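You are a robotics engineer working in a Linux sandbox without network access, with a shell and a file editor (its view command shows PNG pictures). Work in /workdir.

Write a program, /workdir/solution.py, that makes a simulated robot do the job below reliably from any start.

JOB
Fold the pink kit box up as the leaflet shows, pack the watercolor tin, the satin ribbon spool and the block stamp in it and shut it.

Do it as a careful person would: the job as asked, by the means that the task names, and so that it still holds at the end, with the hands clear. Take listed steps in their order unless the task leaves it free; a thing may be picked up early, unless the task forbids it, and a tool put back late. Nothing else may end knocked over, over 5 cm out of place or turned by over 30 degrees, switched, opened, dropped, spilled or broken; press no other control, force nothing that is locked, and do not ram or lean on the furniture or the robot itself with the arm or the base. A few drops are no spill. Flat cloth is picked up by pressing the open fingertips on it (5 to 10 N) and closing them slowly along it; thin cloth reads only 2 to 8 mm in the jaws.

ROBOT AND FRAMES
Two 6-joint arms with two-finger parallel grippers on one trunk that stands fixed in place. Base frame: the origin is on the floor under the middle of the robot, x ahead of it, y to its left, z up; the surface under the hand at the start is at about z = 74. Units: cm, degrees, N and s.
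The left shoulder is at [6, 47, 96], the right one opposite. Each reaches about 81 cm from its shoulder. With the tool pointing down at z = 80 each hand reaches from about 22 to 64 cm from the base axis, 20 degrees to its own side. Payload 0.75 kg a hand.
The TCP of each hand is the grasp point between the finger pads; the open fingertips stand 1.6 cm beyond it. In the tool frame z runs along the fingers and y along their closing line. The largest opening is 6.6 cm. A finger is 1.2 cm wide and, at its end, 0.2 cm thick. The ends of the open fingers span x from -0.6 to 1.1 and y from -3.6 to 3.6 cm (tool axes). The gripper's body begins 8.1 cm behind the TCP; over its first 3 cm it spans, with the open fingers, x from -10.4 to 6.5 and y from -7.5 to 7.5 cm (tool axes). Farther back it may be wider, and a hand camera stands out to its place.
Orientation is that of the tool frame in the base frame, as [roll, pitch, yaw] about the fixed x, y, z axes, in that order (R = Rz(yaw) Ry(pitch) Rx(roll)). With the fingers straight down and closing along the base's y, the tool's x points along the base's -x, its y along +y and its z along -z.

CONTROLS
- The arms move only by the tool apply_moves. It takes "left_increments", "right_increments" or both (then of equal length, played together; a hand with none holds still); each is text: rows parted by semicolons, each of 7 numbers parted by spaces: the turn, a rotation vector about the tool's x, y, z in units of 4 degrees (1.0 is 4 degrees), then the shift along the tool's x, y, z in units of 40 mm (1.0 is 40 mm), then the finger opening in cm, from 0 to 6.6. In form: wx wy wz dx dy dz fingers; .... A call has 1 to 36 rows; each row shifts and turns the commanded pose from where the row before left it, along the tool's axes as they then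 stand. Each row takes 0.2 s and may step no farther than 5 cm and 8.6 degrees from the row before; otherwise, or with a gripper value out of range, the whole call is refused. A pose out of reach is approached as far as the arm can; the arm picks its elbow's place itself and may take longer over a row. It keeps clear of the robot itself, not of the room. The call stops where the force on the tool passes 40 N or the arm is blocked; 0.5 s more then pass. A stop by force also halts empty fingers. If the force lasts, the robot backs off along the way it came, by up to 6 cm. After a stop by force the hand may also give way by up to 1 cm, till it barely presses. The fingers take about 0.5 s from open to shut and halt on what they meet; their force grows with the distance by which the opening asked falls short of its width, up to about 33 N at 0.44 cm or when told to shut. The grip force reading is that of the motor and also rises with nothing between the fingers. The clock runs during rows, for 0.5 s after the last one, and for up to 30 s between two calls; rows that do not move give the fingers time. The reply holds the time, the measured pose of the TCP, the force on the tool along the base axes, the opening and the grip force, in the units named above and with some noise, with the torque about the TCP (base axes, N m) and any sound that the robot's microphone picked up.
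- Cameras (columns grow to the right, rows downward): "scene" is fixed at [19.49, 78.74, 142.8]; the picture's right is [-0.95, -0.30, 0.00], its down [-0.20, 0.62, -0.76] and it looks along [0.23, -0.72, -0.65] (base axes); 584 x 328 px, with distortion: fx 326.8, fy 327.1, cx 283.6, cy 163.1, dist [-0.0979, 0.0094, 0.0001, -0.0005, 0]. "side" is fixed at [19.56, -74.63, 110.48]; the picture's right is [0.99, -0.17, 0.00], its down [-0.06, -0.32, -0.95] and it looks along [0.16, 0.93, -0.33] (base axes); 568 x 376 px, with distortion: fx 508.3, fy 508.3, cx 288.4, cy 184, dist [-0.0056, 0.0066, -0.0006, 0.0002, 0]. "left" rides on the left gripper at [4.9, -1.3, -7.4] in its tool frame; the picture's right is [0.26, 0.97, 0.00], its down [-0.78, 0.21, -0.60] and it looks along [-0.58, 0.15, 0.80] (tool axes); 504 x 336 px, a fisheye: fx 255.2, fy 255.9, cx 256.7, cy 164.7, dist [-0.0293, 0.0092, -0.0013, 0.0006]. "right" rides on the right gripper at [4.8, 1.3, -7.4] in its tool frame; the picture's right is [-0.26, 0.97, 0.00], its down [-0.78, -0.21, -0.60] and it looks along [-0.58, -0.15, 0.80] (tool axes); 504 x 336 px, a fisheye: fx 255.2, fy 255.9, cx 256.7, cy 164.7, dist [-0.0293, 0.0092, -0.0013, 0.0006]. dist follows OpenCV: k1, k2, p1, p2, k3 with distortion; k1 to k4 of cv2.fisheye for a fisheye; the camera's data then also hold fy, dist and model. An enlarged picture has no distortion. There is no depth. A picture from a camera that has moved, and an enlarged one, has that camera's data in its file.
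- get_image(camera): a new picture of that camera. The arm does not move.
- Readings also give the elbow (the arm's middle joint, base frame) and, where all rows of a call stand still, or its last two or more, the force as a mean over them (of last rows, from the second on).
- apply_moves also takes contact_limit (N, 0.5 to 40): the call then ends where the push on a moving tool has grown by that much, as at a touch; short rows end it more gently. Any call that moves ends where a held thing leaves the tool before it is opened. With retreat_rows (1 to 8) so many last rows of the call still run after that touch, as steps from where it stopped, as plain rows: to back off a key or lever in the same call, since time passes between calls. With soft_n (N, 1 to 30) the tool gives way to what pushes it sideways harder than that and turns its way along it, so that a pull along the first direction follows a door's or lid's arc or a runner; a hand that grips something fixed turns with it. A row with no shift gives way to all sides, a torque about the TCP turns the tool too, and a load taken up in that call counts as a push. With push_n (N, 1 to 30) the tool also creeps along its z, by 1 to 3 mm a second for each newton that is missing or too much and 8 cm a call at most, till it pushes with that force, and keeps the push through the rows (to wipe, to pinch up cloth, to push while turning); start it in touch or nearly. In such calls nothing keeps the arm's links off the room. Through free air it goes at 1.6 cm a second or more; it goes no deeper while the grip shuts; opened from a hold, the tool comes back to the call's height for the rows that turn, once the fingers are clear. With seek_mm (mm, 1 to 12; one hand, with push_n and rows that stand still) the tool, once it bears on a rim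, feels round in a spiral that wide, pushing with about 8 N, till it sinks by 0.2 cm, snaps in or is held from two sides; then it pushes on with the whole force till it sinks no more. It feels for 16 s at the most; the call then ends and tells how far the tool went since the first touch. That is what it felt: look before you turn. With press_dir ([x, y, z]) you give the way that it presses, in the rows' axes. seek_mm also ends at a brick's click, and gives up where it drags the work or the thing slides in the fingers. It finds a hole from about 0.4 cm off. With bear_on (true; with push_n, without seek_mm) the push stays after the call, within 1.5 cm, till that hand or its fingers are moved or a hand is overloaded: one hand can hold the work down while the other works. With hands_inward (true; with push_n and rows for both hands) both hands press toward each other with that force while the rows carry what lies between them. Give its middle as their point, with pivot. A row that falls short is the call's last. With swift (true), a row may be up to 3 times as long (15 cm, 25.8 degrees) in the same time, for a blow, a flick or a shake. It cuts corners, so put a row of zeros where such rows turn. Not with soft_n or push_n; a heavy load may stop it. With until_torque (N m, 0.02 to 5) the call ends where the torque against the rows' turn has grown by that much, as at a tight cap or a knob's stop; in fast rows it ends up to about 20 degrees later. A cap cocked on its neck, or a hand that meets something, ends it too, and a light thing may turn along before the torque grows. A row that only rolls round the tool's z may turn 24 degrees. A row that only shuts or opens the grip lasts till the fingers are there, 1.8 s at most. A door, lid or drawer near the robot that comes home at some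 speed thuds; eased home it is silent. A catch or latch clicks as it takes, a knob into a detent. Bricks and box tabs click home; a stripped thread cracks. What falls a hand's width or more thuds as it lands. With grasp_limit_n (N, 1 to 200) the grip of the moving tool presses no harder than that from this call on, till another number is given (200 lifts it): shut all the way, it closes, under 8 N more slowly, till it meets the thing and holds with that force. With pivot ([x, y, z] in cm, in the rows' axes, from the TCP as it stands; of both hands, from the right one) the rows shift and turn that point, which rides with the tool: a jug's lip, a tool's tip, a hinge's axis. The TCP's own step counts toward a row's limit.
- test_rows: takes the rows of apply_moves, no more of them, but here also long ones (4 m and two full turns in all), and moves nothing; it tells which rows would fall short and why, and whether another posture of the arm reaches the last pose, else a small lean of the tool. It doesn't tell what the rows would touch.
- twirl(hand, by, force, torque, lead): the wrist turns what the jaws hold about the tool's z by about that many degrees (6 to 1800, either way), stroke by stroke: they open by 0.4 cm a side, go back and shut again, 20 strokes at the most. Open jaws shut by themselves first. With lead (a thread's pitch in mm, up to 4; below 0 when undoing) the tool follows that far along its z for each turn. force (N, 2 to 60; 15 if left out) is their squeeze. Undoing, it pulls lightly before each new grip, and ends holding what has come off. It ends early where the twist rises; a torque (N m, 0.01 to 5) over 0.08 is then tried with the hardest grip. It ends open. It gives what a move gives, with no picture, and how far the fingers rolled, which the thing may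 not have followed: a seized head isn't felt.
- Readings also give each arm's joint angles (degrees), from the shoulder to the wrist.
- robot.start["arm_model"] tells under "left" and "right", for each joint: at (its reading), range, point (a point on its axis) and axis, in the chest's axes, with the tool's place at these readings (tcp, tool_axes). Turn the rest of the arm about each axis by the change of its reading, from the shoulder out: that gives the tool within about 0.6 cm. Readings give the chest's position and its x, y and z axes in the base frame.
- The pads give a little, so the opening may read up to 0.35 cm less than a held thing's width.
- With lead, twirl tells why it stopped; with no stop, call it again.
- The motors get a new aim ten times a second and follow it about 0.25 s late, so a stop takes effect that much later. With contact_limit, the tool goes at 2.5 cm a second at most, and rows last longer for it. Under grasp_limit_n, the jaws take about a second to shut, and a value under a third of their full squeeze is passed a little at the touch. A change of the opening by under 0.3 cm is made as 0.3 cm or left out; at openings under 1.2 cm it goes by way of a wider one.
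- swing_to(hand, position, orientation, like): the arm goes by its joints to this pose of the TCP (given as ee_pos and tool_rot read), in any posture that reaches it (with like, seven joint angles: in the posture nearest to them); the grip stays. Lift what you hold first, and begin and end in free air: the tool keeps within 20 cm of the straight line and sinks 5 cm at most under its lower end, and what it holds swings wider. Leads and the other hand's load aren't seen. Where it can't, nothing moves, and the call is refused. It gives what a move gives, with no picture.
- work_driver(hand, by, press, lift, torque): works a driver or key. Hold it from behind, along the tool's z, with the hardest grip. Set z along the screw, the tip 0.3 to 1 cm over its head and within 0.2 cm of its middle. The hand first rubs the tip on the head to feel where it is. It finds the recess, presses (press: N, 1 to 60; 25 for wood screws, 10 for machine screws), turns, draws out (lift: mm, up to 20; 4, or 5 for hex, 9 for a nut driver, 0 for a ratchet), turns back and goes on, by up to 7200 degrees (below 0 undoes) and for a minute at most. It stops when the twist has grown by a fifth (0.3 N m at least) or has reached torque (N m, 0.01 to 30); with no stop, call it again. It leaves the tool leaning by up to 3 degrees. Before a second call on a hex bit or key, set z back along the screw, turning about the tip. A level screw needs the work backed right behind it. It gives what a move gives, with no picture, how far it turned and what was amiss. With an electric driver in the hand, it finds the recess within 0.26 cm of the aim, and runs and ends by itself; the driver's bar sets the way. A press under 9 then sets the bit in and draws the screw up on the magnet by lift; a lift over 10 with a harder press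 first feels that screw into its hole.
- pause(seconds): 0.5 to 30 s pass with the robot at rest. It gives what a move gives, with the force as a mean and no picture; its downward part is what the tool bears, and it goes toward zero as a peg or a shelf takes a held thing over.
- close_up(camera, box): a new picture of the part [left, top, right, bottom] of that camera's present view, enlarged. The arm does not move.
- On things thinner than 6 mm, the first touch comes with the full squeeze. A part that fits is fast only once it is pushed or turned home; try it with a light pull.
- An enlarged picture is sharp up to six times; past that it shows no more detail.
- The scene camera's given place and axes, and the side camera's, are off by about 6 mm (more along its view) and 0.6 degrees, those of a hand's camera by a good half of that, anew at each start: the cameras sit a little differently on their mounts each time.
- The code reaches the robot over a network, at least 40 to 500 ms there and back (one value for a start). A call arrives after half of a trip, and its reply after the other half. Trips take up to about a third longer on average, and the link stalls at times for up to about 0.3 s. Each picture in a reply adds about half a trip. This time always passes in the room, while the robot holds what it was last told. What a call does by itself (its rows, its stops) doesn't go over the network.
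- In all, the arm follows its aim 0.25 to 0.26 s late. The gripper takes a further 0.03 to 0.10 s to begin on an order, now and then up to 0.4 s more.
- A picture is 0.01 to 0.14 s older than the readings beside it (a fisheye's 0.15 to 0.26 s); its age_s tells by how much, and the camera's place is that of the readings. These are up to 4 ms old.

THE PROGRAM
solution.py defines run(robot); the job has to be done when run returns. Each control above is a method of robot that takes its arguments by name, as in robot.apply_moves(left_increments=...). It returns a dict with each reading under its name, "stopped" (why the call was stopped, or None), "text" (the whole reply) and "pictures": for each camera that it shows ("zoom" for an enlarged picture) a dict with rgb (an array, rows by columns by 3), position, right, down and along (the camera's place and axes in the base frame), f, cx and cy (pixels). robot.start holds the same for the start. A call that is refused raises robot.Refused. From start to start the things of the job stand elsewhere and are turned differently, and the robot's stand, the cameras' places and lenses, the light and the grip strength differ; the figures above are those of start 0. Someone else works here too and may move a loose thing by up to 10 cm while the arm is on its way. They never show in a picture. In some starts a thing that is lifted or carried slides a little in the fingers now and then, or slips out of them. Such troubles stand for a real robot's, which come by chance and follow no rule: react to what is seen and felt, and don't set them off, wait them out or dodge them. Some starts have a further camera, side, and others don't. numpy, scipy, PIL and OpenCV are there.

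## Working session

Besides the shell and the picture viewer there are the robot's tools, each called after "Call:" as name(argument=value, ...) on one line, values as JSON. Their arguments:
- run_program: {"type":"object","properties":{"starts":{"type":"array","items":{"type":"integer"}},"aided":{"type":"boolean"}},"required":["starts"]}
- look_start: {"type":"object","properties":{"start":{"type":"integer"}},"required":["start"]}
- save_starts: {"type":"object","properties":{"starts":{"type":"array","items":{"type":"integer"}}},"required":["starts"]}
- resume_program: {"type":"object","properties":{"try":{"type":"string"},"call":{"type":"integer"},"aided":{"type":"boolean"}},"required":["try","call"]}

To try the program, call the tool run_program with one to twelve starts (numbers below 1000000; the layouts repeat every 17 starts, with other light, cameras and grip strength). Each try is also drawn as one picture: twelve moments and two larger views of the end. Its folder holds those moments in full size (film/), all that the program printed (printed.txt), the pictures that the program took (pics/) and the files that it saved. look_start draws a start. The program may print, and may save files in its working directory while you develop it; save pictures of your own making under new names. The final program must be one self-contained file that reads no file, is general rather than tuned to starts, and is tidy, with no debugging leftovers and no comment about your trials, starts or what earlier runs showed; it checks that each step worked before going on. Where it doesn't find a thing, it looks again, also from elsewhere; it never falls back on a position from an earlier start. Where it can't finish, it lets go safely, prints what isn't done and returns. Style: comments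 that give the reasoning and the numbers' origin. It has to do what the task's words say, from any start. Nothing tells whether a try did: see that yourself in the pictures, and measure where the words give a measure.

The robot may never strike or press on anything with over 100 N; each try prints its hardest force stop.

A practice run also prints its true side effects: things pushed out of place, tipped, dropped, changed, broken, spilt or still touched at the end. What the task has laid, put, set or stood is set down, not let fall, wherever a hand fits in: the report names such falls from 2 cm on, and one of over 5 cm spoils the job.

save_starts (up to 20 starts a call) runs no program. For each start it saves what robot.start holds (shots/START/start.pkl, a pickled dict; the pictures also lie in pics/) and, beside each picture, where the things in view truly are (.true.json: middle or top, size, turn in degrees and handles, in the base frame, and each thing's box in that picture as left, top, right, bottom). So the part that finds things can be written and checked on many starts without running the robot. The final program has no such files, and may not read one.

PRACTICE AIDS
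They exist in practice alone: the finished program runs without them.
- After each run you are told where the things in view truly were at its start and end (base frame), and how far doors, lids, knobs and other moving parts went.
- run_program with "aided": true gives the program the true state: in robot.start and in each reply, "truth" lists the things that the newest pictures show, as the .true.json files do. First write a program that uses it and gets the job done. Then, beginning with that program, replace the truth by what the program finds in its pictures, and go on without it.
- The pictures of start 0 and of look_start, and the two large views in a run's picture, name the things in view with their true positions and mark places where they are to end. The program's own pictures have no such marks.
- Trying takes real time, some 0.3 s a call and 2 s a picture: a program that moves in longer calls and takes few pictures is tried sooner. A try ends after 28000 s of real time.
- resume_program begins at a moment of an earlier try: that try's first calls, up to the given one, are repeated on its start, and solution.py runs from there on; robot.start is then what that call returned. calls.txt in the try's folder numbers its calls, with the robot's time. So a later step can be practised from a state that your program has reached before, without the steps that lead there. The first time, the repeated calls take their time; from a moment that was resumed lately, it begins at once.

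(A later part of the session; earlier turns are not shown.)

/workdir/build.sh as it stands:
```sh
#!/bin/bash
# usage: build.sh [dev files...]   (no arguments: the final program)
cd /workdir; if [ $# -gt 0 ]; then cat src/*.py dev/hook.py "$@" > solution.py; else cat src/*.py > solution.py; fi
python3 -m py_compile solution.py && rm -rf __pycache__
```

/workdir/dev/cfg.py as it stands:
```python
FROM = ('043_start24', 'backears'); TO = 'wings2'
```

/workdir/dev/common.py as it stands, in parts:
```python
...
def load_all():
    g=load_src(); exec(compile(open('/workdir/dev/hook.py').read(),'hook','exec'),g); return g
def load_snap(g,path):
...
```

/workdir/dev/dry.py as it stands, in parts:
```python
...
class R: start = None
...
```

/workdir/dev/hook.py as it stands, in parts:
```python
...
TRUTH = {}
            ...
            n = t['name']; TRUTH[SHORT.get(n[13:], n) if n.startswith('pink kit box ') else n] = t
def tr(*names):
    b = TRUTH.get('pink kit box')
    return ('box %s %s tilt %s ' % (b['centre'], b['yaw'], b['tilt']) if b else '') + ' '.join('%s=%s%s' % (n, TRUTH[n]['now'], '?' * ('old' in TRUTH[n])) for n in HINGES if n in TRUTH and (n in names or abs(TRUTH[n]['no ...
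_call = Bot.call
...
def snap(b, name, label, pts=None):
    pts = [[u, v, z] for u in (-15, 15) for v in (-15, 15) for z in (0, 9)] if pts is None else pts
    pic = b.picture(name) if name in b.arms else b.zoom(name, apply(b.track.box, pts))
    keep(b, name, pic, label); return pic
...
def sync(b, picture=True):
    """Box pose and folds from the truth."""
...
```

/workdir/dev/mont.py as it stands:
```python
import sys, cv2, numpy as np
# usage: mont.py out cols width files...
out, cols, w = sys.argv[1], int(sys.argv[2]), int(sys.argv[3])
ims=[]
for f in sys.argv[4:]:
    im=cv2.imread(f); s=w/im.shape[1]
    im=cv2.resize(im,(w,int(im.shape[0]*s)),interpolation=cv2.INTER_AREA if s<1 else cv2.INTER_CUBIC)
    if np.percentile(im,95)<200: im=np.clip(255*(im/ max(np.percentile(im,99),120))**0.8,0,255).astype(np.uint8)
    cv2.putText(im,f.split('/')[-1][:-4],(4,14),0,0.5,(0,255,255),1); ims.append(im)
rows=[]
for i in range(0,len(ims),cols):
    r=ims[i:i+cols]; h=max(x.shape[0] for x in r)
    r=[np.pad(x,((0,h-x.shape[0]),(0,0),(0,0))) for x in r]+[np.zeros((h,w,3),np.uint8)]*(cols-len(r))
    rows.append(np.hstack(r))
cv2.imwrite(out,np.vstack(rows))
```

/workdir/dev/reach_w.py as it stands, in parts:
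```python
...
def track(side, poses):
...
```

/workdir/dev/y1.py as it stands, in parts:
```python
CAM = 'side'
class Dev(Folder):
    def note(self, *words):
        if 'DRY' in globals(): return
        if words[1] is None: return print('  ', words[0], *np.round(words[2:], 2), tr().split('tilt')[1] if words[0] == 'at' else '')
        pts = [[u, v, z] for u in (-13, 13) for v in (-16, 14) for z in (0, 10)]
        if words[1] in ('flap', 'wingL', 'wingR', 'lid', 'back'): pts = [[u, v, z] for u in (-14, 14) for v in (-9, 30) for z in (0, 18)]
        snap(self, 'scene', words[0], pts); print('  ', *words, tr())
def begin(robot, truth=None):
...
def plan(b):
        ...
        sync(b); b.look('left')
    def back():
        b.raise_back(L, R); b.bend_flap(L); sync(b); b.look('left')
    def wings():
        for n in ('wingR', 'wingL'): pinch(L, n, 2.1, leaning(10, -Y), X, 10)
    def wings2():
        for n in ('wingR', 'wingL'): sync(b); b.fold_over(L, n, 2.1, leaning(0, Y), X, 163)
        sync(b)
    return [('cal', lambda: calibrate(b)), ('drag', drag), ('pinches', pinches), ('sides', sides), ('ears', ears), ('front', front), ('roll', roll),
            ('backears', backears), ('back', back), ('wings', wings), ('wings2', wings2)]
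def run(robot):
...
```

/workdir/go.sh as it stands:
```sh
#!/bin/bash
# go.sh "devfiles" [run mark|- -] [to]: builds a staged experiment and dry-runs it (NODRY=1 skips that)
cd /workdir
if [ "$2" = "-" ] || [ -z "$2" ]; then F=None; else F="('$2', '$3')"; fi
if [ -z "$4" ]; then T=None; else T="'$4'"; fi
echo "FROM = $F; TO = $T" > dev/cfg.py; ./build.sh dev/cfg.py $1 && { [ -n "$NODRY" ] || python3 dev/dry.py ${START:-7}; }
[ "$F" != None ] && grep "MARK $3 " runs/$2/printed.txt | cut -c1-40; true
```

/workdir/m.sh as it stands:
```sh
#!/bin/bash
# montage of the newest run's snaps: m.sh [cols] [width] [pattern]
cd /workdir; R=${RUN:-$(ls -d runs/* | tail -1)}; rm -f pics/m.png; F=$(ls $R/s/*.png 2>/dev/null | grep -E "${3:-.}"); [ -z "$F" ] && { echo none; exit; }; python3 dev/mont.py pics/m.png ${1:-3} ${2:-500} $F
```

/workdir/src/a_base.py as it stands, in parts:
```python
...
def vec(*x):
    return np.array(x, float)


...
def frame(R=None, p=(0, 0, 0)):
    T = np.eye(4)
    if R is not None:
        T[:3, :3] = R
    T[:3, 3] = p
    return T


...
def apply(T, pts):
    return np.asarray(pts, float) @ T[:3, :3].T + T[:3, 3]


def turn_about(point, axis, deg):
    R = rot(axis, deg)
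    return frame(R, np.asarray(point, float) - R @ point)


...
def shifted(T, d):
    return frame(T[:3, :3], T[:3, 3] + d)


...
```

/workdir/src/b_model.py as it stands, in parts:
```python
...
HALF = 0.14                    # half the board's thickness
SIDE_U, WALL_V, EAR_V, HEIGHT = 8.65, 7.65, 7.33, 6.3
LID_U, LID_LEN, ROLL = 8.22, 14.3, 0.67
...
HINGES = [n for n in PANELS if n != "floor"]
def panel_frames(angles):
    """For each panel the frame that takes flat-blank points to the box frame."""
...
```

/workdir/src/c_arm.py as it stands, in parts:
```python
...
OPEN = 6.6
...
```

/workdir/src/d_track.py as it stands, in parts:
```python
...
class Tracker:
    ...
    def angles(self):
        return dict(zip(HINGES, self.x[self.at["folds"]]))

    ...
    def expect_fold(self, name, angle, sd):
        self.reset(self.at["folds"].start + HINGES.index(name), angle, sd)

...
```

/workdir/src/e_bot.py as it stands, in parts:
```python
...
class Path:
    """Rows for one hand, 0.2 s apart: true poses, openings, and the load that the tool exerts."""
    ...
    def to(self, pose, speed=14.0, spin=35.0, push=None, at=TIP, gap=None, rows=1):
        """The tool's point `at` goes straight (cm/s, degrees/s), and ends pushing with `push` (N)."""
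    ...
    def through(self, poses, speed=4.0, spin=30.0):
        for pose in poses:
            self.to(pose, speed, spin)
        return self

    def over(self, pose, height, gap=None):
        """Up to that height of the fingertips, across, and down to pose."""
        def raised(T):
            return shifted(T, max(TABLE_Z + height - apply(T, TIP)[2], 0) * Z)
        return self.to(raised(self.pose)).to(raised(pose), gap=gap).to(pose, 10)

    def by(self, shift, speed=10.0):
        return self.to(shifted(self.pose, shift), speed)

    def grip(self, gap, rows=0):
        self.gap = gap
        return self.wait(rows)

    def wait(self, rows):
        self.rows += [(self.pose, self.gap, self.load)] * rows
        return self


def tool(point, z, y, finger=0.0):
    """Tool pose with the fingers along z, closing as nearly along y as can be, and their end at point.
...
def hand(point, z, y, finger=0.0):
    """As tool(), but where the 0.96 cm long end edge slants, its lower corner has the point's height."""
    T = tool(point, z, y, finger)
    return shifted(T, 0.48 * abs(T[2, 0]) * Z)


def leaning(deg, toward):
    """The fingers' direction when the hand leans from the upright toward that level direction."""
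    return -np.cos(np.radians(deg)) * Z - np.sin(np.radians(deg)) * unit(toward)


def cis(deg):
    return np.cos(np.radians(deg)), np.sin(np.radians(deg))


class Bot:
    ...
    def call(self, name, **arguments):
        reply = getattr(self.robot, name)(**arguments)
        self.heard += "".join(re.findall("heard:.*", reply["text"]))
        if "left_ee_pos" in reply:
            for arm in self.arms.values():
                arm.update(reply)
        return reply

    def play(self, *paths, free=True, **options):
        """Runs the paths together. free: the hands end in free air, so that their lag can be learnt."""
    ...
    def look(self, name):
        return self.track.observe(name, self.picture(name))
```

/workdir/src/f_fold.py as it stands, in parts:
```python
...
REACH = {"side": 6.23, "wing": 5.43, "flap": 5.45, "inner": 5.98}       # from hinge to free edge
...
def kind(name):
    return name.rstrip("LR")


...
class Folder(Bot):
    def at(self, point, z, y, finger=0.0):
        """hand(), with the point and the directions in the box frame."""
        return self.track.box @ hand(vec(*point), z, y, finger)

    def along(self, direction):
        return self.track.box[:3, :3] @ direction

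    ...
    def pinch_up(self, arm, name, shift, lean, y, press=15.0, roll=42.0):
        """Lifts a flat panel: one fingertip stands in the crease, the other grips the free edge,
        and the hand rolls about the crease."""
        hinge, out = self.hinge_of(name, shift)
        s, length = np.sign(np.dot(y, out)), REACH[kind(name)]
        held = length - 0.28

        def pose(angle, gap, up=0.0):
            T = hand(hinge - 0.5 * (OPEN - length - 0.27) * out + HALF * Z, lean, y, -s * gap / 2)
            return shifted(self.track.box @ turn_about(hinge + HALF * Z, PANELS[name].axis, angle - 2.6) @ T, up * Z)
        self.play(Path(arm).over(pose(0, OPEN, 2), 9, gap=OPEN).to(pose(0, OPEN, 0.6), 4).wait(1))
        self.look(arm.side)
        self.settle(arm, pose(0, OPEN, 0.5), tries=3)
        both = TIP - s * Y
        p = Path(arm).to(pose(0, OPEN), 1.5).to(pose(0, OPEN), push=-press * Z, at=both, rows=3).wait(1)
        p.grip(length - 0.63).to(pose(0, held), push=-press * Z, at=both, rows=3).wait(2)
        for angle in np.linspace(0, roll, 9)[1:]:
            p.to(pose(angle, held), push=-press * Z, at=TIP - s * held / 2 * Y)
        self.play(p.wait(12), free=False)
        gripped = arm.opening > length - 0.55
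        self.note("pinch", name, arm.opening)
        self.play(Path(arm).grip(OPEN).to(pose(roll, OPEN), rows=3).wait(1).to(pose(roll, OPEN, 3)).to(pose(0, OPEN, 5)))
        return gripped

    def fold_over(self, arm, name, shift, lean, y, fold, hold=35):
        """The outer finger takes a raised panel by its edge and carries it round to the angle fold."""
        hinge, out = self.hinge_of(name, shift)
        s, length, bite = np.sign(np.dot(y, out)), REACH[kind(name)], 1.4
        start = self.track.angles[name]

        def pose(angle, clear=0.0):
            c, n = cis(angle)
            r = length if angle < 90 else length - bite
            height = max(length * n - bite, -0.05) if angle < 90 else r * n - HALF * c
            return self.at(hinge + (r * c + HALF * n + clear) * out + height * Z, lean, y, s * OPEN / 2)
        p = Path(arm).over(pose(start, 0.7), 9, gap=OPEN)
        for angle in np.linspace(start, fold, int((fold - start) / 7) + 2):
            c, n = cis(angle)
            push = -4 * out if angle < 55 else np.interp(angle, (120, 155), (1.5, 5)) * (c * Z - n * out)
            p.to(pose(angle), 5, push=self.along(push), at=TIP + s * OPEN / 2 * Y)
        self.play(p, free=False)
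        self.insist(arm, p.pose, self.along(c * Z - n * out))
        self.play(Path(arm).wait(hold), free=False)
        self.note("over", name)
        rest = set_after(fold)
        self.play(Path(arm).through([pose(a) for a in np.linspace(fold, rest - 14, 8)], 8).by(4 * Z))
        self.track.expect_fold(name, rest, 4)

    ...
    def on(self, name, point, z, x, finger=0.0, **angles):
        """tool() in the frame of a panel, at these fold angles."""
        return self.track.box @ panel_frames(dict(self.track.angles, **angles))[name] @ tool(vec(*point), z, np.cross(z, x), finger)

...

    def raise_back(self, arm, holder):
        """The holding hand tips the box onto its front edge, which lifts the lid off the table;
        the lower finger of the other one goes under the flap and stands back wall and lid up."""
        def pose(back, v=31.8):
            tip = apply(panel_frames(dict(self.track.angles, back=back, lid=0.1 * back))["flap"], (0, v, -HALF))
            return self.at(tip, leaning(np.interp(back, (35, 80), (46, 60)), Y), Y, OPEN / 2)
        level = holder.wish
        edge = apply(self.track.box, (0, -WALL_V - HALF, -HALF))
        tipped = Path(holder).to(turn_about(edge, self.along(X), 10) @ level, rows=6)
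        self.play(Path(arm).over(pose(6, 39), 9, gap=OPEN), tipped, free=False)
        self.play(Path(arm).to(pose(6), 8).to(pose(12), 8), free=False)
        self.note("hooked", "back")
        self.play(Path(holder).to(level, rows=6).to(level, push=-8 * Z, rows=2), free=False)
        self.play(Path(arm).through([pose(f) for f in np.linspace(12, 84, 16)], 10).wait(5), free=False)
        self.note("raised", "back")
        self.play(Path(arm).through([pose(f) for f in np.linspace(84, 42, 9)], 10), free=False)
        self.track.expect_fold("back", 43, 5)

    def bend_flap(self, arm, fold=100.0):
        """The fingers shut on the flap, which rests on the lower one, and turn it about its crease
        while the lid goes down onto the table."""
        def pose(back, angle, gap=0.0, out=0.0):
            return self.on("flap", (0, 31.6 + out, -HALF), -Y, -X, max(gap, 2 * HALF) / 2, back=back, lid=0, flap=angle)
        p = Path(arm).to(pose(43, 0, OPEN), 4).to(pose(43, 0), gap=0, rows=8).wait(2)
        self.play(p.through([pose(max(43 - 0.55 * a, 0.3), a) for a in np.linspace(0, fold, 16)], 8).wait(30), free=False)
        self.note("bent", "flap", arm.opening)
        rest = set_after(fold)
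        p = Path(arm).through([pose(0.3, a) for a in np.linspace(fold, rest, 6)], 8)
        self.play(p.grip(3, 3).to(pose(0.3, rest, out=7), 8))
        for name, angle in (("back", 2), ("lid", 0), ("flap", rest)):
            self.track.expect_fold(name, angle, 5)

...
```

```bash
cd /workdir
python3 - <<'E'
s=open('src/f_fold.py').read()
s=s.replace("""        self.play(Path(arm).through([pose(f) for f in np.linspace(12, 84, 16)], 10).wait(5), free=False)
        self.note("raised", "back")
        self.play(Path(arm).through([pose(f) for f in np.linspace(84, 42, 9)], 10), free=False)
        self.track.expect_fold("back", 43, 5)
""","""        self.play(Path(arm).through([pose(f) for f in np.linspace(12, 86, 16)], 10).wait(35), free=False)
        self.note("raised", "back")
        self.play(Path(arm).through([pose(f) for f in np.linspace(86, 29, 10)], 10).to(pose(29, 37)))
        self.track.expect_fold("back", 36, 5)

    def bend_wing(self, arm, name, fold=80.0):
        \"\"\"The fingers take a wing by its faces from the lid's far end and turn it about its crease.\"\"\"
        s, (c, n) = (1 if name.endswith("R") else -1), cis(15)
        z = -vec(s * n, c, 0)

        def pose(angle, out=0.0):
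            return self.on(name, vec(s * 11.8, 24.0, 0) - out * z, z, vec(s * c, -n, 0), **{name: angle})
        start, rest = self.track.angles[name], 0.5 * fold
        up = 9 * self.on("lid", (0, 0, 0), Z, X)[:3, 2]
        p = Path(arm).by(up).to(shifted(pose(start, 5), up), gap=5).to(pose(start, 5)).to(pose(start), 6).wait(1)
        self.play(p.grip(0, 5).through([pose(a) for a in np.linspace(start, fold, 12)], 8).wait(10), free=False)
        self.note("bent", name, arm.opening)
        self.play(Path(arm).through([pose(a) for a in np.linspace(fold, rest, 6)], 8).grip(3, 3).to(pose(rest, 5), 8))
        self.track.expect_fold(name, rest, 5)
""")
s=s.replace("""        def pose(back, angle, gap=0.0, out=0.0):
            return self.on("flap", (0, 31.6 + out, -HALF), -Y, -X, max(gap, 2 * HALF) / 2, back=back, lid=0, flap=angle)
        p = Path(arm).to(pose(43, 0, OPEN), 4).to(pose(43, 0), gap=0, rows=8).wait(2)
        self.play(p.through([pose(max(43 - 0.55 * a, 0.3), a) for a in np.linspace(0, fold, 16)], 8).wait(30), free=False)
""","""        def pose(back, angle, out=0.0):
            return self.on("flap", (0, 31.6 + out, 0), -Y, -X, back=back, lid=0, flap=angle)
        back = self.track.angles["back"]
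        p = Path(arm)
        p.to(p.pose @ frame(p=-5 * Z)).to(pose(back, 0, 5), gap=OPEN).to(pose(back, 0), 6).wait(1).grip(0, 6)
        self.play(p.through([pose(max(back * (1 - a / 78), 0.3), a) for a in np.linspace(0, fold, 16)], 8).wait(30), free=False)
""")
s=s.replace('''"""The fingers shut on the flap, which rests on the lower one, and turn it about its crease
        while the lid goes down onto the table."""''','''"""The fingers shut on the flap and turn it about its crease while the lid goes down onto
        the table, which is to back it for the wings' hard creasing."""''')
open('src/f_fold.py','w').write(s)
s=open('dev/y1.py').read()
old=s[s.index("    def back():"):s.index("    def wings2")]
new='''    def back():
        b.raise_back(L, R); sync(b); b.look('left')
    def wings():
        for n in ('wingL', 'wingR'): b.bend_wing(L, n); sync(b)
        b.bend_flap(L); sync(b)
'''
s=s.replace(old,new)
open('dev/y1.py','w').write(s)
E
./go.sh dev/y1.py 043_start24 backears wings2
```

```text
  !! wings:1218/bend_wing:1042 limit 2.7 left row 23/72 q [  6.  43.  62.  54.  93. 172.]
  !! wings:1219/bend_flap:1055 box 0.1 flap left row 50/83 q [ 24.  25. 111.  -4.  48.  28.]
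  !! wings:1219/bend_flap:1059 box 0.0 flap left row 1/19 q [ 25.  26. 110.  -7.  50.  32.]
dry ok: 17 moves, 123 s
MARK backears call 136 t=340.9 box [40.9
```

```bash
cd /workdir && sed -i "s/start, rest = self.track.angles\[name\], 0.5 \* fold/start, rest = self.track.angles[name] + 14, 0.5 * fold      # a flat grip is at the wrist's end/" src/f_fold.py && ./go.sh dev/y1.py 043_start24 backears wings2
```

```text
  !! wings:1219/bend_flap:1055 box 0.1 flap left row 50/83 q [ 24.  25. 111.  -4.  48.  28.]
  !! wings:1219/bend_flap:1059 box 0.0 flap left row 1/19 q [ 25.  26. 110.  -7.  50.  32.]
dry ok: 17 moves, 118 s
MARK backears call 136 t=340.9 box [40.9
```

Call:
resume_program(try="043_start24", call=136, aided=true)

```text
start 24: the program ran to its end; ended at 472 s after 38 calls; force stops 0; side effects: kit box front is still touched; kit box inner is still touched; picture: runs/045_start24/film.png
truly, at the start (base frame, cm): pink kit box middle [41.5, 5.9, 74.1], turned 18.0 degrees; watercolor tin middle [62.1, -23.8, 74.8], turned 171.0 degrees; pink kit box inside top [41.4, 6.0, 74.3], turned 18.0 degrees; satin ribbon spool middle [41.2, -23.2, 74.8], turned 92.0 degrees; block stamp middle [38.3, -32.3, 74.8], turned -90.0 degrees; pink kit box left side middle [30.2, 2.2, 74.1], turned to -0.0 degrees (shut 90.0, open 0.0); pink kit box left front ear middle [33.4, -7.6, 74.1], turned to -0.0 degrees (shut 90.0, open 0.0); pink kit box front wall middle [44.8, -4.4, 74.1], turned to -0.0 degrees (shut 90.0, open 0.0); pink kit box left back ear middle [27.1, 12.0, 74.1], turned to 0.0 degrees (shut 90.0, open 0.0); pink kit box wall top middle [45.9, -7.8, 74.1], turned to -0.0 degrees (shut 90.0, open 0.0); pink kit box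 back wall middle [38.1, 16.2, 74.1], turned to -0.0 degrees (shut 90.0, open 0.0); pink kit box inner wall middle [47.0, -11.0, 74.1], turned to -0.0 degrees (shut 90.0, open 0.0); pink kit box right side middle [52.7, 9.5, 74.1], turned to -0.0 degrees (shut 90.0, open 0.0); pink kit box right front ear middle [55.9, -0.3, 74.1], turned to -0.0 degrees (shut 90.0, open 0.0); pink kit box right back ear middle [49.5, 19.3, 74.1], turned to 0.0 degrees (shut 90.0, open 0.0); pink kit box left lid wing middle [24.8, 23.0, 74.1], turned to 0.0 degrees (shut 90.0, open 0.0)
truly, at the end (base frame, cm): pink kit box middle [41.2, 4.6, 74.1], turned -3.0 degrees; watercolor tin middle [62.1, -23.8, 74.8], turned 171.0 degrees; pink kit box inside top [41.3, 4.7, 74.3], turned -3.0 degrees; satin ribbon spool middle [41.2, -23.2, 74.8], turned 92.0 degrees; block stamp middle [38.3, -32.3, 74.8], turned -90.0 degrees; pink kit box inner wall middle [40.9, -2.4, 77.4], turned to 98.1 degrees (shut 90.0, open 0.0); pink kit box front wall middle [40.9, -3.1, 77.3], turned to 90.0 degrees (shut 90.0, open 0.0); pink kit box wall top middle [40.9, -2.7, 80.5], turned to 82.3 degrees (shut 90.0, open 0.0); pink kit box left front ear middle [35.2, -2.5, 77.3], turned to 89.6 degrees (shut 90.0, open 0.0); pink kit box left lid wing middle [32.3, 26.2, 77.6], turned to 42.2 degrees (shut 90.0, open 0.0); pink kit box right side middle [49.9, 4.2, 77.3], turned to 90.2 degrees (shut 90.0, open 0.0); pink kit box left side middle [32.6, 5.0, 77.3], turned to 90.4 degrees (shut 90.0, open 0.0); pink kit box lid middle [42.3, 25.6, 76.0], turned to -1.8 degrees (shut 90.0, open 0.0); pink kit box lid flap middle [42.7, 33.8, 79.2], turned to 57.4 degrees (shut 90.0, open 0.0); pink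 kit box right back ear middle [47.3, 11.8, 77.3], turned to 86.9 degrees (shut 90.0, open 0.0); pink kit box left back ear middle [35.9, 12.3, 77.3], turned to 87.8 degrees (shut 90.0, open 0.0)
truly, parts that move: pink kit box left side turns from 90 (shut) to 0 (open) degrees: -0 at the start, -0 to 90.4 on the way, 90.4 at the end; pink kit box left front ear turns from 90 (shut) to 0 (open) degrees: -0 at the start, -0 to 89.6 on the way, 89.6 at the end; pink kit box front wall turns from 90 (shut) to 0 (open) degrees: -0 at the start, -0 to 90 on the way, 90 at the end; pink kit box left back ear turns from 90 (shut) to 0 (open) degrees: 0 at the start, 0 to 89.3 on the way, 87.8 at the end; pink kit box wall top turns from 90 (shut) to 0 (open) degrees: -0 at the start, -0 to 82.3 on the way, 82.3 at the end; pink kit box back wall turns from 90 (shut) to 0 (open) degrees: -0 at the start, -1.9 to 83.9 on the way, 0 at the end; pink kit box inner wall turns from 90 (shut) to 0 (open) degrees: -0 at the start, -0 to 98.3 on the way, 98.1 at the end; pink kit box right side turns from 90 (shut) to 0 (open) degrees: -0 at the start, -0 to 90.2 on the way, 90.2 at the end
   hooked back box [41.0, 4.5, 75.4] 0.0 tilt 9 sideL=90.4 frontearL=89.6? backearL=87.9 sideR=90.2 frontearR=89.6? backearR=87.0 front=89.7 rim=82.1 inner=98.3 back=-1.9?
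   raised back box [41.0, 4.6, 74.2] 0.0 tilt 0 sideL=90.4 frontearL=89.6? backearL=89.3 sideR=90.2 frontearR=89.6? backearR=89.3 front=90.0 rim=82.1 inner=98.3 back=83.9 lid=9.5 flap=2.9
MARK back call 146 t=370.6 box [41.0, 4.6, 74.1] 0.0 tilt 0 sideL=90.4 frontearL=89.6 backearL=87.9 sideR=90.2 frontearR=89.6? backearR=87.0 front=89.7 rim=82.1 inner=98.3 back=36.2 flap=1.4
   bent wingL 0.18 box [41.0, 4.6, 74.1] 0.0 tilt 0 sideL=90.4 frontearL=89.6 backearL=87.9 sideR=90.2 frontearR=89.6? backearR=87.0 front=89.8 rim=82.1 inner=98.3 back=36.2? lid=2.6 wingL=78.9 flap=1.0
   bent wingR 0.18 box [41.1, 4.6, 74.1] -1.0 tilt 0 sideL=90.4 frontearL=89.6 backearL=87.9 sideR=90.2 frontearR=89.6? backearR=87.0 front=90.0 rim=82.1 inner=98.2 back=36.2? wingL=41.6? wingR=78.4 flap=0.9
   bent flap 0.18 box [41.0, 4.6, 74.1] 0.0 tilt 0 sideL=90.4 frontearL=89.6 backearL=87.9? sideR=90.2 frontearR=89.6? backearR=87.0 front=90.0 rim=82.2 inner=98.2 back=36.2? wingL=41.6 wingR=41.3 flap=100.0
MARK wings call 162 t=432.4 box [41.0, 4.6, 74.1] 0.0 tilt 0 sideL=90.4 frontearL=89.6 backearL=87.9 sideR=90.2 frontearR=89.6? backearR=87.0 front=90.0 rim=82.2 inner=98.2 back=36.2? lid=-1.2 wingL=41.6? wingR=41.3 flap=57.5
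   insist -0.4 
   over wingR box [39.8, 4.6, 74.1] 8.0 tilt 0 sideL=90.4 frontearL=89.6 backearL=87.9? sideR=90.2 frontearR=89.6? backearR=86.9 front=90.0 rim=82.2 inner=98.2 wingL=41.6? wingR=85.1 flap=57.4
   insist -0.23 
   over wingL box [41.2, 4.6, 74.1] -3.0 tilt 0 sideL=90.4 frontearL=89.6 backearL=87.8 sideR=90.2 frontearR=89.6? backearR=86.9? front=90.0 rim=82.3 inner=98.1 wingL=69.5 wingR=48.0? flap=57.4
MARK wings2 call 174 t=471.9 box [41.2, 4.6, 74.1] -3.0 tilt 0 sideL=90.4 frontearL=89.6 backearL=87.8 sideR=90.2 frontearR=89.6? backearR=86.9 front=90.0 rim=82.3 inner=98.1 lid=-1.8 wingL=42.2 wingR=48.0? flap=57.4
```

```bash
cd /workdir
python3 - <<'E'
s=open('src/f_fold.py').read()
s=s.replace("""        s, length, bite = np.sign(np.dot(y, out)), REACH[kind(name)], 1.4
        start = self.track.angles[name]

        def pose(angle, clear=0.0):
            c, n = cis(angle)
""","""        s, length = np.sign(np.dot(y, out)), REACH[kind(name)]
        start = self.track.angles[name]

        def pose(angle, clear=0.0):
            # A wing is far from the holding hand. A finger that slides down it presses the lid on
            # the table and pushes less sideways, so that the box does not turn.
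            bite = np.interp(angle, (60, 140), (0.7, 1.9)) if kind(name) == "wing" else 1.4
            c, n = cis(angle)
""")
s=s.replace("def bend_wing(self, arm, name, fold=80.0)","def bend_wing(self, arm, name, fold=112.0)").replace("+ 14, 0.5 * fold ","+ 14, 0.53 * fold ")
open('src/f_fold.py','w').write(s)
s=open('dev/y1.py').read()
s=s.replace("""    def wings2():
""","""    def wings2():
        b.play(Path(R).to(R.wish, push=-16 * Z, rows=3), free=False)
""")
open('dev/y1.py','w').write(s)
E
./go.sh dev/y1.py 045_start24 back wings2
```

```text
  !! wings:1221/bend_wing:1045 box 0.6 flap left row 48/59 q [ 17.  11. 125.  55.  54.  89.]
  !! wings:1221/bend_wing:1047 box 0.6 flap left row 0/18 q [ 17.  11. 125.  55.  54.  89.]
  !! wings:1221/bend_wing:1045 box 0.6 flap left row 57/68 q [ 13.  24. 103.  53.  52.  50.]
  !! wings:1221/bend_wing:1047 box 0.6 flap left row 0/18 q [ 13.  24. 103.  53.  52.  50.]
  !! wings:1222/bend_flap:1058 box 0.1 flap left row 45/80 q [ 19.  24. 113.   5.  45.  17.]
  !! wings:1222/bend_flap:1062 box 0.1 flap left row 1/19 q [ 25.  26. 109.  -7.  50.  31.]
dry ok: 13 moves, 94 s
MARK back call 146 t=370.6 box [41.0, 4.
```

Call:
resume_program(try="045_start24", call=146, aided=true)

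```text
start 24: the program ran to its end; ended at 474 s after 28 calls; force stops 0; side effects: kit box front is still touched; kit box inner is still touched; picture: runs/046_start24/film.png
truly, at the start (base frame, cm): pink kit box middle [41.5, 5.9, 74.1], turned 18.0 degrees; watercolor tin middle [62.1, -23.8, 74.8], turned 171.0 degrees; pink kit box inside top [41.4, 6.0, 74.3], turned 18.0 degrees; satin ribbon spool middle [41.2, -23.2, 74.8], turned 92.0 degrees; block stamp middle [38.3, -32.3, 74.8], turned -90.0 degrees; pink kit box left side middle [30.2, 2.2, 74.1], turned to -0.0 degrees (shut 90.0, open 0.0); pink kit box left front ear middle [33.4, -7.6, 74.1], turned to -0.0 degrees (shut 90.0, open 0.0); pink kit box front wall middle [44.8, -4.4, 74.1], turned to -0.0 degrees (shut 90.0, open 0.0); pink kit box left back ear middle [27.1, 12.0, 74.1], turned to 0.0 degrees (shut 90.0, open 0.0); pink kit box wall top middle [45.9, -7.8, 74.1], turned to -0.0 degrees (shut 90.0, open 0.0); pink kit box back wall middle [38.1, 16.2, 74.1], turned to -0.0 degrees (shut 90.0, open 0.0); pink kit box inner wall middle [47.0, -11.0, 74.1], turned to -0.0 degrees (shut 90.0, open 0.0); pink kit box right side middle [52.7, 9.5, 74.1], turned to -0.0 degrees (shut 90.0, open 0.0); pink kit box right front ear middle [55.9, -0.3, 74.1], turned to -0.0 degrees (shut 90.0, open 0.0); pink kit box right back ear middle [49.5, 19.3, 74.1], turned to 0.0 degrees (shut 90.0, open 0.0); pink kit box left lid wing middle [24.8, 23.0, 74.1], turned to 0.0 degrees (shut 90.0, open 0.0)
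truly, at the end (base frame, cm): pink kit box middle [41.0, 4.6, 74.2], turned -1.0 degrees; watercolor tin middle [62.1, -23.8, 74.8], turned 171.0 degrees; pink kit box inside top [41.0, 4.7, 74.3], turned -1.0 degrees; satin ribbon spool middle [41.2, -23.2, 74.8], turned 92.0 degrees; block stamp middle [38.3, -32.3, 74.8], turned -90.0 degrees; pink kit box inner wall middle [41.0, -2.5, 77.4], turned to 98.0 degrees (shut 90.0, open 0.0); pink kit box front wall middle [41.0, -3.1, 77.3], turned to 89.7 degrees (shut 90.0, open 0.0); pink kit box wall top middle [41.0, -2.8, 80.5], turned to 82.4 degrees (shut 90.0, open 0.0); pink kit box left front ear middle [35.3, -2.7, 77.3], turned to 89.6 degrees (shut 90.0, open 0.0); pink kit box left lid wing middle [33.4, 26.1, 76.6], turned to 98.5 degrees (shut 90.0, open 0.0); pink kit box right side middle [49.7, 4.5, 77.3], turned to 90.2 degrees (shut 90.0, open 0.0); pink kit box left side middle [32.4, 4.6, 77.3], turned to 90.4 degrees (shut 90.0, open 0.0); pink kit box lid middle [41.2, 25.7, 74.3], turned to -0.4 degrees (shut 90.0, open 0.0); pink kit box lid flap middle [41.3, 34.3, 76.6], turned to 56.9 degrees (shut 90.0, open 0.0); pink kit box right lid wing middle [48.9, 26.0, 76.6], turned to 101.7 degrees (shut 90.0, open 0.0); pink kit box right back ear middle [46.8, 12.0, 77.3], turned to 87.0 degrees (shut 90.0, open 0.0)
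truly, parts that move: pink kit box left side turns from 90 (shut) to 0 (open) degrees: -0 at the start, -0 to 90.4 on the way, 90.4 at the end; pink kit box left front ear turns from 90 (shut) to 0 (open) degrees: -0 at the start, -0 to 89.8 on the way, 89.6 at the end; pink kit box front wall turns from 90 (shut) to 0 (open) degrees: -0 at the start, -0 to 90.2 on the way, 89.7 at the end; pink kit box left back ear turns from 90 (shut) to 0 (open) degrees: 0 at the start, 0 to 89.3 on the way, 87.9 at the end; pink kit box wall top turns from 90 (shut) to 0 (open) degrees: -0 at the start, -0 to 82.4 on the way, 82.4 at the end; pink kit box back wall turns from 90 (shut) to 0 (open) degrees: -0 at the start, -1.9 to 83.9 on the way, -0 at the end; pink kit box inner wall turns from 90 (shut) to 0 (open) degrees: -0 at the start, -0 to 98.3 on the way, 98 at the end; pink kit box right side turns from 90 (shut) to 0 (open) degrees: -0 at the start, -0 to 90.2 on the way, 90.2 at the end
   bent wingL 0.18 box [41.0, 4.6, 74.1] 0.0 tilt 0 sideL=90.4 frontearL=89.6 backearL=87.9 sideR=90.2 frontearR=89.6? backearR=87.0 front=89.7 rim=82.1 inner=98.2 back=36.2? lid=2.6 wingL=110.6 flap=1.0
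   bent wingR 0.18 box [41.1, 4.6, 74.2] 0.0 tilt 0 sideL=90.4 frontearL=89.6 backearL=87.9 sideR=90.2 frontearR=89.6? backearR=87.0 front=90.0 rim=82.1 inner=98.2 back=36.2? wingL=60.9? wingR=110.8 flap=0.9
   bent flap 0.18 box [41.0, 4.6, 74.1] 0.0 tilt 0 sideL=90.4 frontearL=89.6 backearL=87.9? sideR=90.2 frontearR=89.6? backearR=87.0 front=89.9 rim=82.2 inner=98.2 back=36.2? wingL=60.8 wingR=60.6 flap=99.1
MARK wings call 162 t=435.7 box [41.0, 4.6, 74.1] -1.0 tilt 0 sideL=90.4 frontearL=89.6 backearL=87.9 sideR=90.2 frontearR=89.6? backearR=87.0 front=90.0 rim=82.2 inner=98.2 back=36.2? lid=-1.1 wingL=60.8 wingR=60.6? flap=56.9
   insist -0.29 
   over wingR box [41.0, 4.6, 74.2] 0.0 tilt 0 sideL=90.4 frontearL=89.6 backearL=87.9? sideR=90.2 frontearR=89.6? backearR=87.0? front=89.7 rim=82.3 inner=98.1 wingL=60.8 wingR=170.8 flap=56.9
   insist -0.21 
   over wingL box [41.0, 4.6, 74.2] -1.0 tilt 0 sideL=90.4 frontearL=89.6 backearL=87.9? sideR=90.2 frontearR=89.6? backearR=87.0? front=89.7 rim=82.4 inner=98.0 wingL=165.5 wingR=101.7 flap=56.9
MARK wings2 call 174 t=473.9 box [41.0, 4.6, 74.2] -1.0 tilt 0 sideL=90.4 frontearL=89.6 backearL=87.9? sideR=90.2 frontearR=89.6? backearR=87.0 front=89.7 rim=82.4 inner=98.0 wingL=98.5 wingR=101.7 flap=56.9
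```

```bash
cd /workdir
python3 - <<'E'
s=open('src/f_fold.py').read()
old=s[s.index("    def raise_back"):s.index("    def bend_wing")]
new='''    def on_lid(self, back, lid, r, lean, clear=0.0):
        """The shut fingertips on the lid's outer face, r from its hinge."""
        F = panel_frames(dict(self.track.angles, back=back, lid=lid))["lid"]
        T = tool(apply(F, (0, WALL_V + HEIGHT + r, -HALF - clear)), leaning(lean, Y), X)
        return self.track.box @ shifted(T, -0.48 * abs(T[:3, 0] @ F[:3, 2]) * F[:3, 2])

    def raise_back(self, arm, holder, r, top=86.0):
        """The holding hand tips the box onto its front edge, which lifts the lid off the table;
        the other one goes under its far end, r from the hinge, and stands back wall and lid up."""
        def pose(back, out=0.0):
            return self.on_lid(back, 0.1 * back, r + out, np.interp(back, (10, 50), (50, 62)))
        level = holder.wish
        edge = apply(self.track.box, (0, -WALL_V - HALF, -HALF))
        tipped = Path(holder).to(turn_about(edge, self.along(X), 12) @ level, rows=6)
        self.play(Path(arm).over(pose(6, 8), 12, gap=0), tipped, free=False)
        self.play(Path(arm).to(pose(6), 8).to(pose(14), 8), free=False)
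        self.note("hooked", "back")
        self.play(Path(holder).to(level, rows=6).to(level, push=-8 * Z, rows=2), free=False)
        self.play(Path(arm).through([pose(f) for f in np.linspace(14, top, 16)], 10).wait(35), free=False)
        self.note("raised", "back")
        self.play(Path(arm).through([pose(f) for f in np.linspace(top, 25, 10)], 10).to(pose(25, 6)))
        self.track.expect_fold("back", 36, 5)

    def shut_lid(self, arm, helper):
        """One hand brings the lid over; the other steadies the box by its rim and then tucks the
        flap in, whose edge swings 1 cm wide of the front wall unless it is bent past 101 degrees."""
        def front(v, height):
            return self.at((0, v, height), leaning(57, -Y), Y)

        def on_flap(lid, flap, r, clear=0.0):
            F = panel_frames(dict(self.track.angles, back=90, lid=lid, flap=flap))["flap"]
            return front(*apply(F, (0, WALL_V + HEIGHT + LID_LEN + r, -HALF - 0.2 - clear))[1:])
        back, bent = self.track.angles["back"], self.track.angles["flap"]
        rim = front(-7.1, HEIGHT + 0.3)
        self.play(Path(arm).over(self.on_lid(back - 8, 0, 19, 62), 20, gap=0).to(self.on_lid(back - 8, 0, 12.5, 62), 8),
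                  Path(helper).over(shifted(rim, Z), 10, gap=0).wait(1))
        self.play(Path(helper).to(rim, 2).to(rim, push=-7 * Z, rows=3), free=False)
        p = Path(arm).through([self.on_lid(a, 0, np.interp(a, (55, 90), (12.5, 7)), 62) for a in np.linspace(back, 90, 12)], 8)
        self.play(p.through([self.on_lid(90, a, 7, 62 - 0.5 * a) for a in np.linspace(0, 30, 6)], 5), free=False)
        self.note("lid", "lid")
        self.play(Path(arm).through([self.on_lid(90, a, 7, 62 - 0.5 * a) for a in np.linspace(30, 58, 6)], 4), free=False)
        self.note("lid", "lid")
        p = Path(helper).to(rim, rows=2).to(front(-12, 8)).to(front(-12, 14.5)).to(on_flap(58, bent, 4, 1))
        self.play(p, free=False)
        self.note("lid", "lid")
        self.play(Path(helper).through([on_flap(58, a, 4) for a in np.linspace(bent, 106, 9)], 4), free=False)
        self.note("tuck", "lid")
        p, q = Path(arm), Path(helper)
        for a in np.linspace(58, 74, 9):
            p.to(self.on_lid(90, a, 7, 62 - 0.5 * a), 100, 100, rows=2)
            q.to(on_flap(a, 106, np.interp(a, (66, 74), (4, 2.7))), 100, 100, rows=2)
        self.play(p, q, free=False)
        self.note("tuck", "lid")
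        self.play(Path(helper).to(front(-11, 10), 6))
        self.play(Path(arm).through([self.on_lid(90, a, 7, 62 - 0.5 * a) for a in np.linspace(74, 92, 6)], 3).wait(35), free=False)
        self.note("home", "lid")
        self.play(Path(arm).by(1 * Z, 1).by(6 * Z))

'''
s=s.replace(old,new)
open('src/f_fold.py','w').write(s)
s=open('dev/y1.py').read()
s=s.replace("b.raise_back(L, R); sync(b)","b.raise_back(L, R, 17.8); sync(b)")
s=s.replace("""    return [('cal'""","""    def lift():
        b.raise_back(L, R, 11.5); sync(b)
        b.play(Path(R).to(R.wish, rows=2).grip(3, 3).by(6 * Z))
    def shut():
        sync(b); b.shut_lid(L, R); b.note('shut', 'lid'); b.call('pause', seconds=10); b.note('shut', 'lid')
    return [('cal'""").replace("('wings2', wings2)]","('wings2', wings2), ('lift', lift), ('shut', shut)]")
s=s.replace("""        snap(self, 'scene', words[0], pts); print('  ', *words, tr())""","""        if words[1] == 'lid': pts = [[u, v, z] for u in (-10, 10) for v in (-11, 11) for z in (0, 16)]
        snap(self, CAM if words[1] == 'lid' and CAM in self.first else 'scene', words[0], pts); print('  ', *words, tr())""")
open('dev/y1.py','w').write(s)
s=open('dev/hook.py').read()
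s=s.replace("""for n in HINGES if n in TRUTH and (n in names or abs(TRUTH[n]['now']) > 0.6))""","""for n in HINGES if n in TRUTH and _news(n))""")
s=s.replace("def tr(*names):","""_said = {}
def _news(n):
    v = TRUTH[n]['now']
    if abs(v - _said.get(n, 0)) < 0.7: return False
    _said[n] = v; return True
def tr(*names):""")
open('dev/hook.py','w').write(s)
E
./go.sh dev/y1.py 046_start24 wings2 shut; ls runs/046_start24/pics | head -5; python3 -c "
import pickle; d=pickle.load(open('/workdir/runs/046_start24/st_wings2.pkl','rb')); print(d['first'].keys())"
```

```text
  !! lift:1274/raise_back:1032 table 1.9 left row 5/8 q [   1.   36.  117.   70.   57. -146.]
  !! shut:1277/shut_lid:1055 box 0.2 flap left row 12/26 q [  11.   21.  116.   78.   65. -131.]
dry ok: 16 moves, 64 s
MARK wings2 call 174 t=473.9 box [41.0, 
182_left.json
182_left.png
186_zoom.json
186_zoom.png
188_zoom.json
dict_keys(['scene', 'right', 'left', 'side'])
```

```bash
cd /workdir && sed -i "s/Path(arm).over(self.on_lid(back - 8, 0, 19, 62), 20, gap=0)/Path(arm).to(self.on_lid(back - 8, 0, 19, 62), gap=0)/" src/f_fold.py && ./go.sh dev/y1.py 046_start24 wings2 shut
```

```text
  !! lift:1274/raise_back:1032 table 1.9 left row 5/8 q [   1.   36.  117.   70.   57. -146.]
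  !! shut:1277/shut_lid:1055 box 0.2 flap left row 12/26 q [  11.   21.  116.   78.   65. -131.]
dry ok: 16 moves, 64 s
MARK wings2 call 174 t=473.9 box [41.0, 
```

Call:
resume_program(try="046_start24", call=174, aided=true)

```text
start 24: the program ran to its end; ended at 555 s after 31 calls; force stops 0; side effects: kit box lid is still touched; picture: runs/047_start24/film.png
truly, at the start (base frame, cm): pink kit box middle [41.5, 5.9, 74.1], turned 18.0 degrees; watercolor tin middle [62.1, -23.8, 74.8], turned 171.0 degrees; pink kit box inside top [41.4, 6.0, 74.3], turned 18.0 degrees; satin ribbon spool middle [41.2, -23.2, 74.8], turned 92.0 degrees; block stamp middle [38.3, -32.3, 74.8], turned -90.0 degrees; pink kit box left side middle [30.2, 2.2, 74.1], turned to -0.0 degrees (shut 90.0, open 0.0); pink kit box left front ear middle [33.4, -7.6, 74.1], turned to -0.0 degrees (shut 90.0, open 0.0); pink kit box front wall middle [44.8, -4.4, 74.1], turned to -0.0 degrees (shut 90.0, open 0.0); pink kit box left back ear middle [27.1, 12.0, 74.1], turned to 0.0 degrees (shut 90.0, open 0.0); pink kit box wall top middle [45.9, -7.8, 74.1], turned to -0.0 degrees (shut 90.0, open 0.0); pink kit box back wall middle [38.1, 16.2, 74.1], turned to -0.0 degrees (shut 90.0, open 0.0); pink kit box inner wall middle [47.0, -11.0, 74.1], turned to -0.0 degrees (shut 90.0, open 0.0); pink kit box right side middle [52.7, 9.5, 74.1], turned to -0.0 degrees (shut 90.0, open 0.0); pink kit box right front ear middle [55.9, -0.3, 74.1], turned to -0.0 degrees (shut 90.0, open 0.0); pink kit box right back ear middle [49.5, 19.3, 74.1], turned to 0.0 degrees (shut 90.0, open 0.0); pink kit box left lid wing middle [24.8, 23.0, 74.1], turned to 0.0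 degrees (shut 90.0, open 0.0)
truly, at the end (base frame, cm): pink kit box middle [41.3, 4.1, 74.2], turned 0.0 degrees; watercolor tin middle [62.1, -23.8, 74.8], turned 171.0 degrees; pink kit box inside top [41.3, 4.2, 74.3], turned 0.0 degrees; satin ribbon spool middle [41.2, -23.2, 74.8], turned 92.0 degrees; block stamp middle [38.3, -32.3, 74.8], turned -90.0 degrees; pink kit box lid middle [41.3, 7.3, 85.3], turned to 55.0 degrees (shut 90.0, open 0.0); pink kit box lid flap middle [41.3, -0.6, 89.9], turned to 46.3 degrees (shut 90.0, open 0.0); pink kit box wall top middle [41.3, -3.3, 80.5], turned to 82.0 degrees (shut 90.0, open 0.0); pink kit box front wall middle [41.3, -3.6, 77.3], turned to 89.6 degrees (shut 90.0, open 0.0); pink kit box inner wall middle [41.3, -2.9, 77.4], turned to 97.3 degrees (shut 90.0, open 0.0); pink kit box left lid wing middle [33.5, 5.5, 83.8], turned to 98.3 degrees (shut 90.0, open 0.0); pink kit box right lid wing middle [49.1, 5.5, 83.8], turned to 101.4 degrees (shut 90.0, open 0.0); pink kit box left front ear middle [35.7, -3.3, 77.3], turned to 89.6 degrees (shut 90.0, open 0.0); pink kit box back wall middle [41.3, 12.2, 77.3], turned to 82.2 degrees (shut 90.0, open 0.0); pink kit box left back ear middle [35.7, 11.4, 77.3], turned to 89.2 degrees (shut 90.0, open 0.0); pink kit box left side middle [32.7, 4.1, 77.3], turned to 90.4 degrees (shut 90.0, open 0.0)
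truly, parts that move: pink kit box left side turns from 90 (shut) to 0 (open) degrees: -0 at the start, -0 to 90.4 on the way, 90.4 at the end; pink kit box left front ear turns from 90 (shut) to 0 (open) degrees: -0 at the start, -0 to 89.8 on the way, 89.6 at the end; pink kit box front wall turns from 90 (shut) to 0 (open) degrees: -0 at the start, -0 to 90.2 on the way, 89.6 at the end; pink kit box left back ear turns from 90 (shut) to 0 (open) degrees: 0 at the start, 0 to 90 on the way, 89.2 at the end; pink kit box wall top turns from 90 (shut) to 0 (open) degrees: -0 at the start, -0 to 82.4 on the way, 82 at the end; pink kit box back wall turns from 90 (shut) to 0 (open) degrees: -0 at the start, -0 to 90.4 on the way, 82.2 at the end; pink kit box inner wall turns from 90 (shut) to 0 (open) degrees: -0 at the start, -0 to 98.3 on the way, 97.3 at the end; pink kit box right side turns from 90 (shut) to 0 (open) degrees: -0 at the start, -0 to 90.2 on the way, 90.2 at the end
   hooked back box [41.1, 4.4, 75.7] 0.0 tilt 11 sideL=90.4 frontearL=89.6 backearL=87.9? sideR=90.2 frontearR=89.6? backearR=87.0? front=89.7 rim=82.3 inner=98.0 back=6.8 lid=-2.0 wingL=98.5 wingR=101.7 flap=48.7
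   raised back box [41.1, 4.6, 74.2] 0.0 tilt 0 back=86.6 lid=7.4
MARK lift call 184 t=503.4 box [41.1, 4.6, 74.1] 0.0 tilt 0 inner=97.3 lid=0.2
   lid lid box [41.1, 4.6, 74.1] 0.0 tilt 0 backearL=90.0 backearR=90.0 back=90.4 lid=26.3
   lid lid box [41.1, 4.6, 74.1] 0.0 tilt 0 lid=54.9
   lid lid box [41.1, 4.4, 74.1] 0.0 tilt 0 
   tuck lid box [41.2, 4.9, 74.1] 0.0 tilt 0 back=89.7 lid=58.9 flap=93.5
   tuck lid box [41.4, 5.1, 74.1] 0.0 tilt 0 back=90.4 lid=68.8 flap=87.5
   home lid box [41.5, 4.8, 74.1] 0.0 tilt 0 lid=85.9 flap=35.8
   shut lid box [41.3, 4.1, 74.2] 0.0 tilt 0 backearL=89.2 back=82.5 lid=55.9 flap=46.3
   shut lid box [41.3, 4.1, 74.2] 0.0 tilt 0 lid=55.0
MARK shut call 205 t=554.1 box [41.3, 4.1, 74.2] 0.0 tilt 0
```

```bash
cd /workdir && ./m.sh 4 400 "side"
```

```text
(no output)
```

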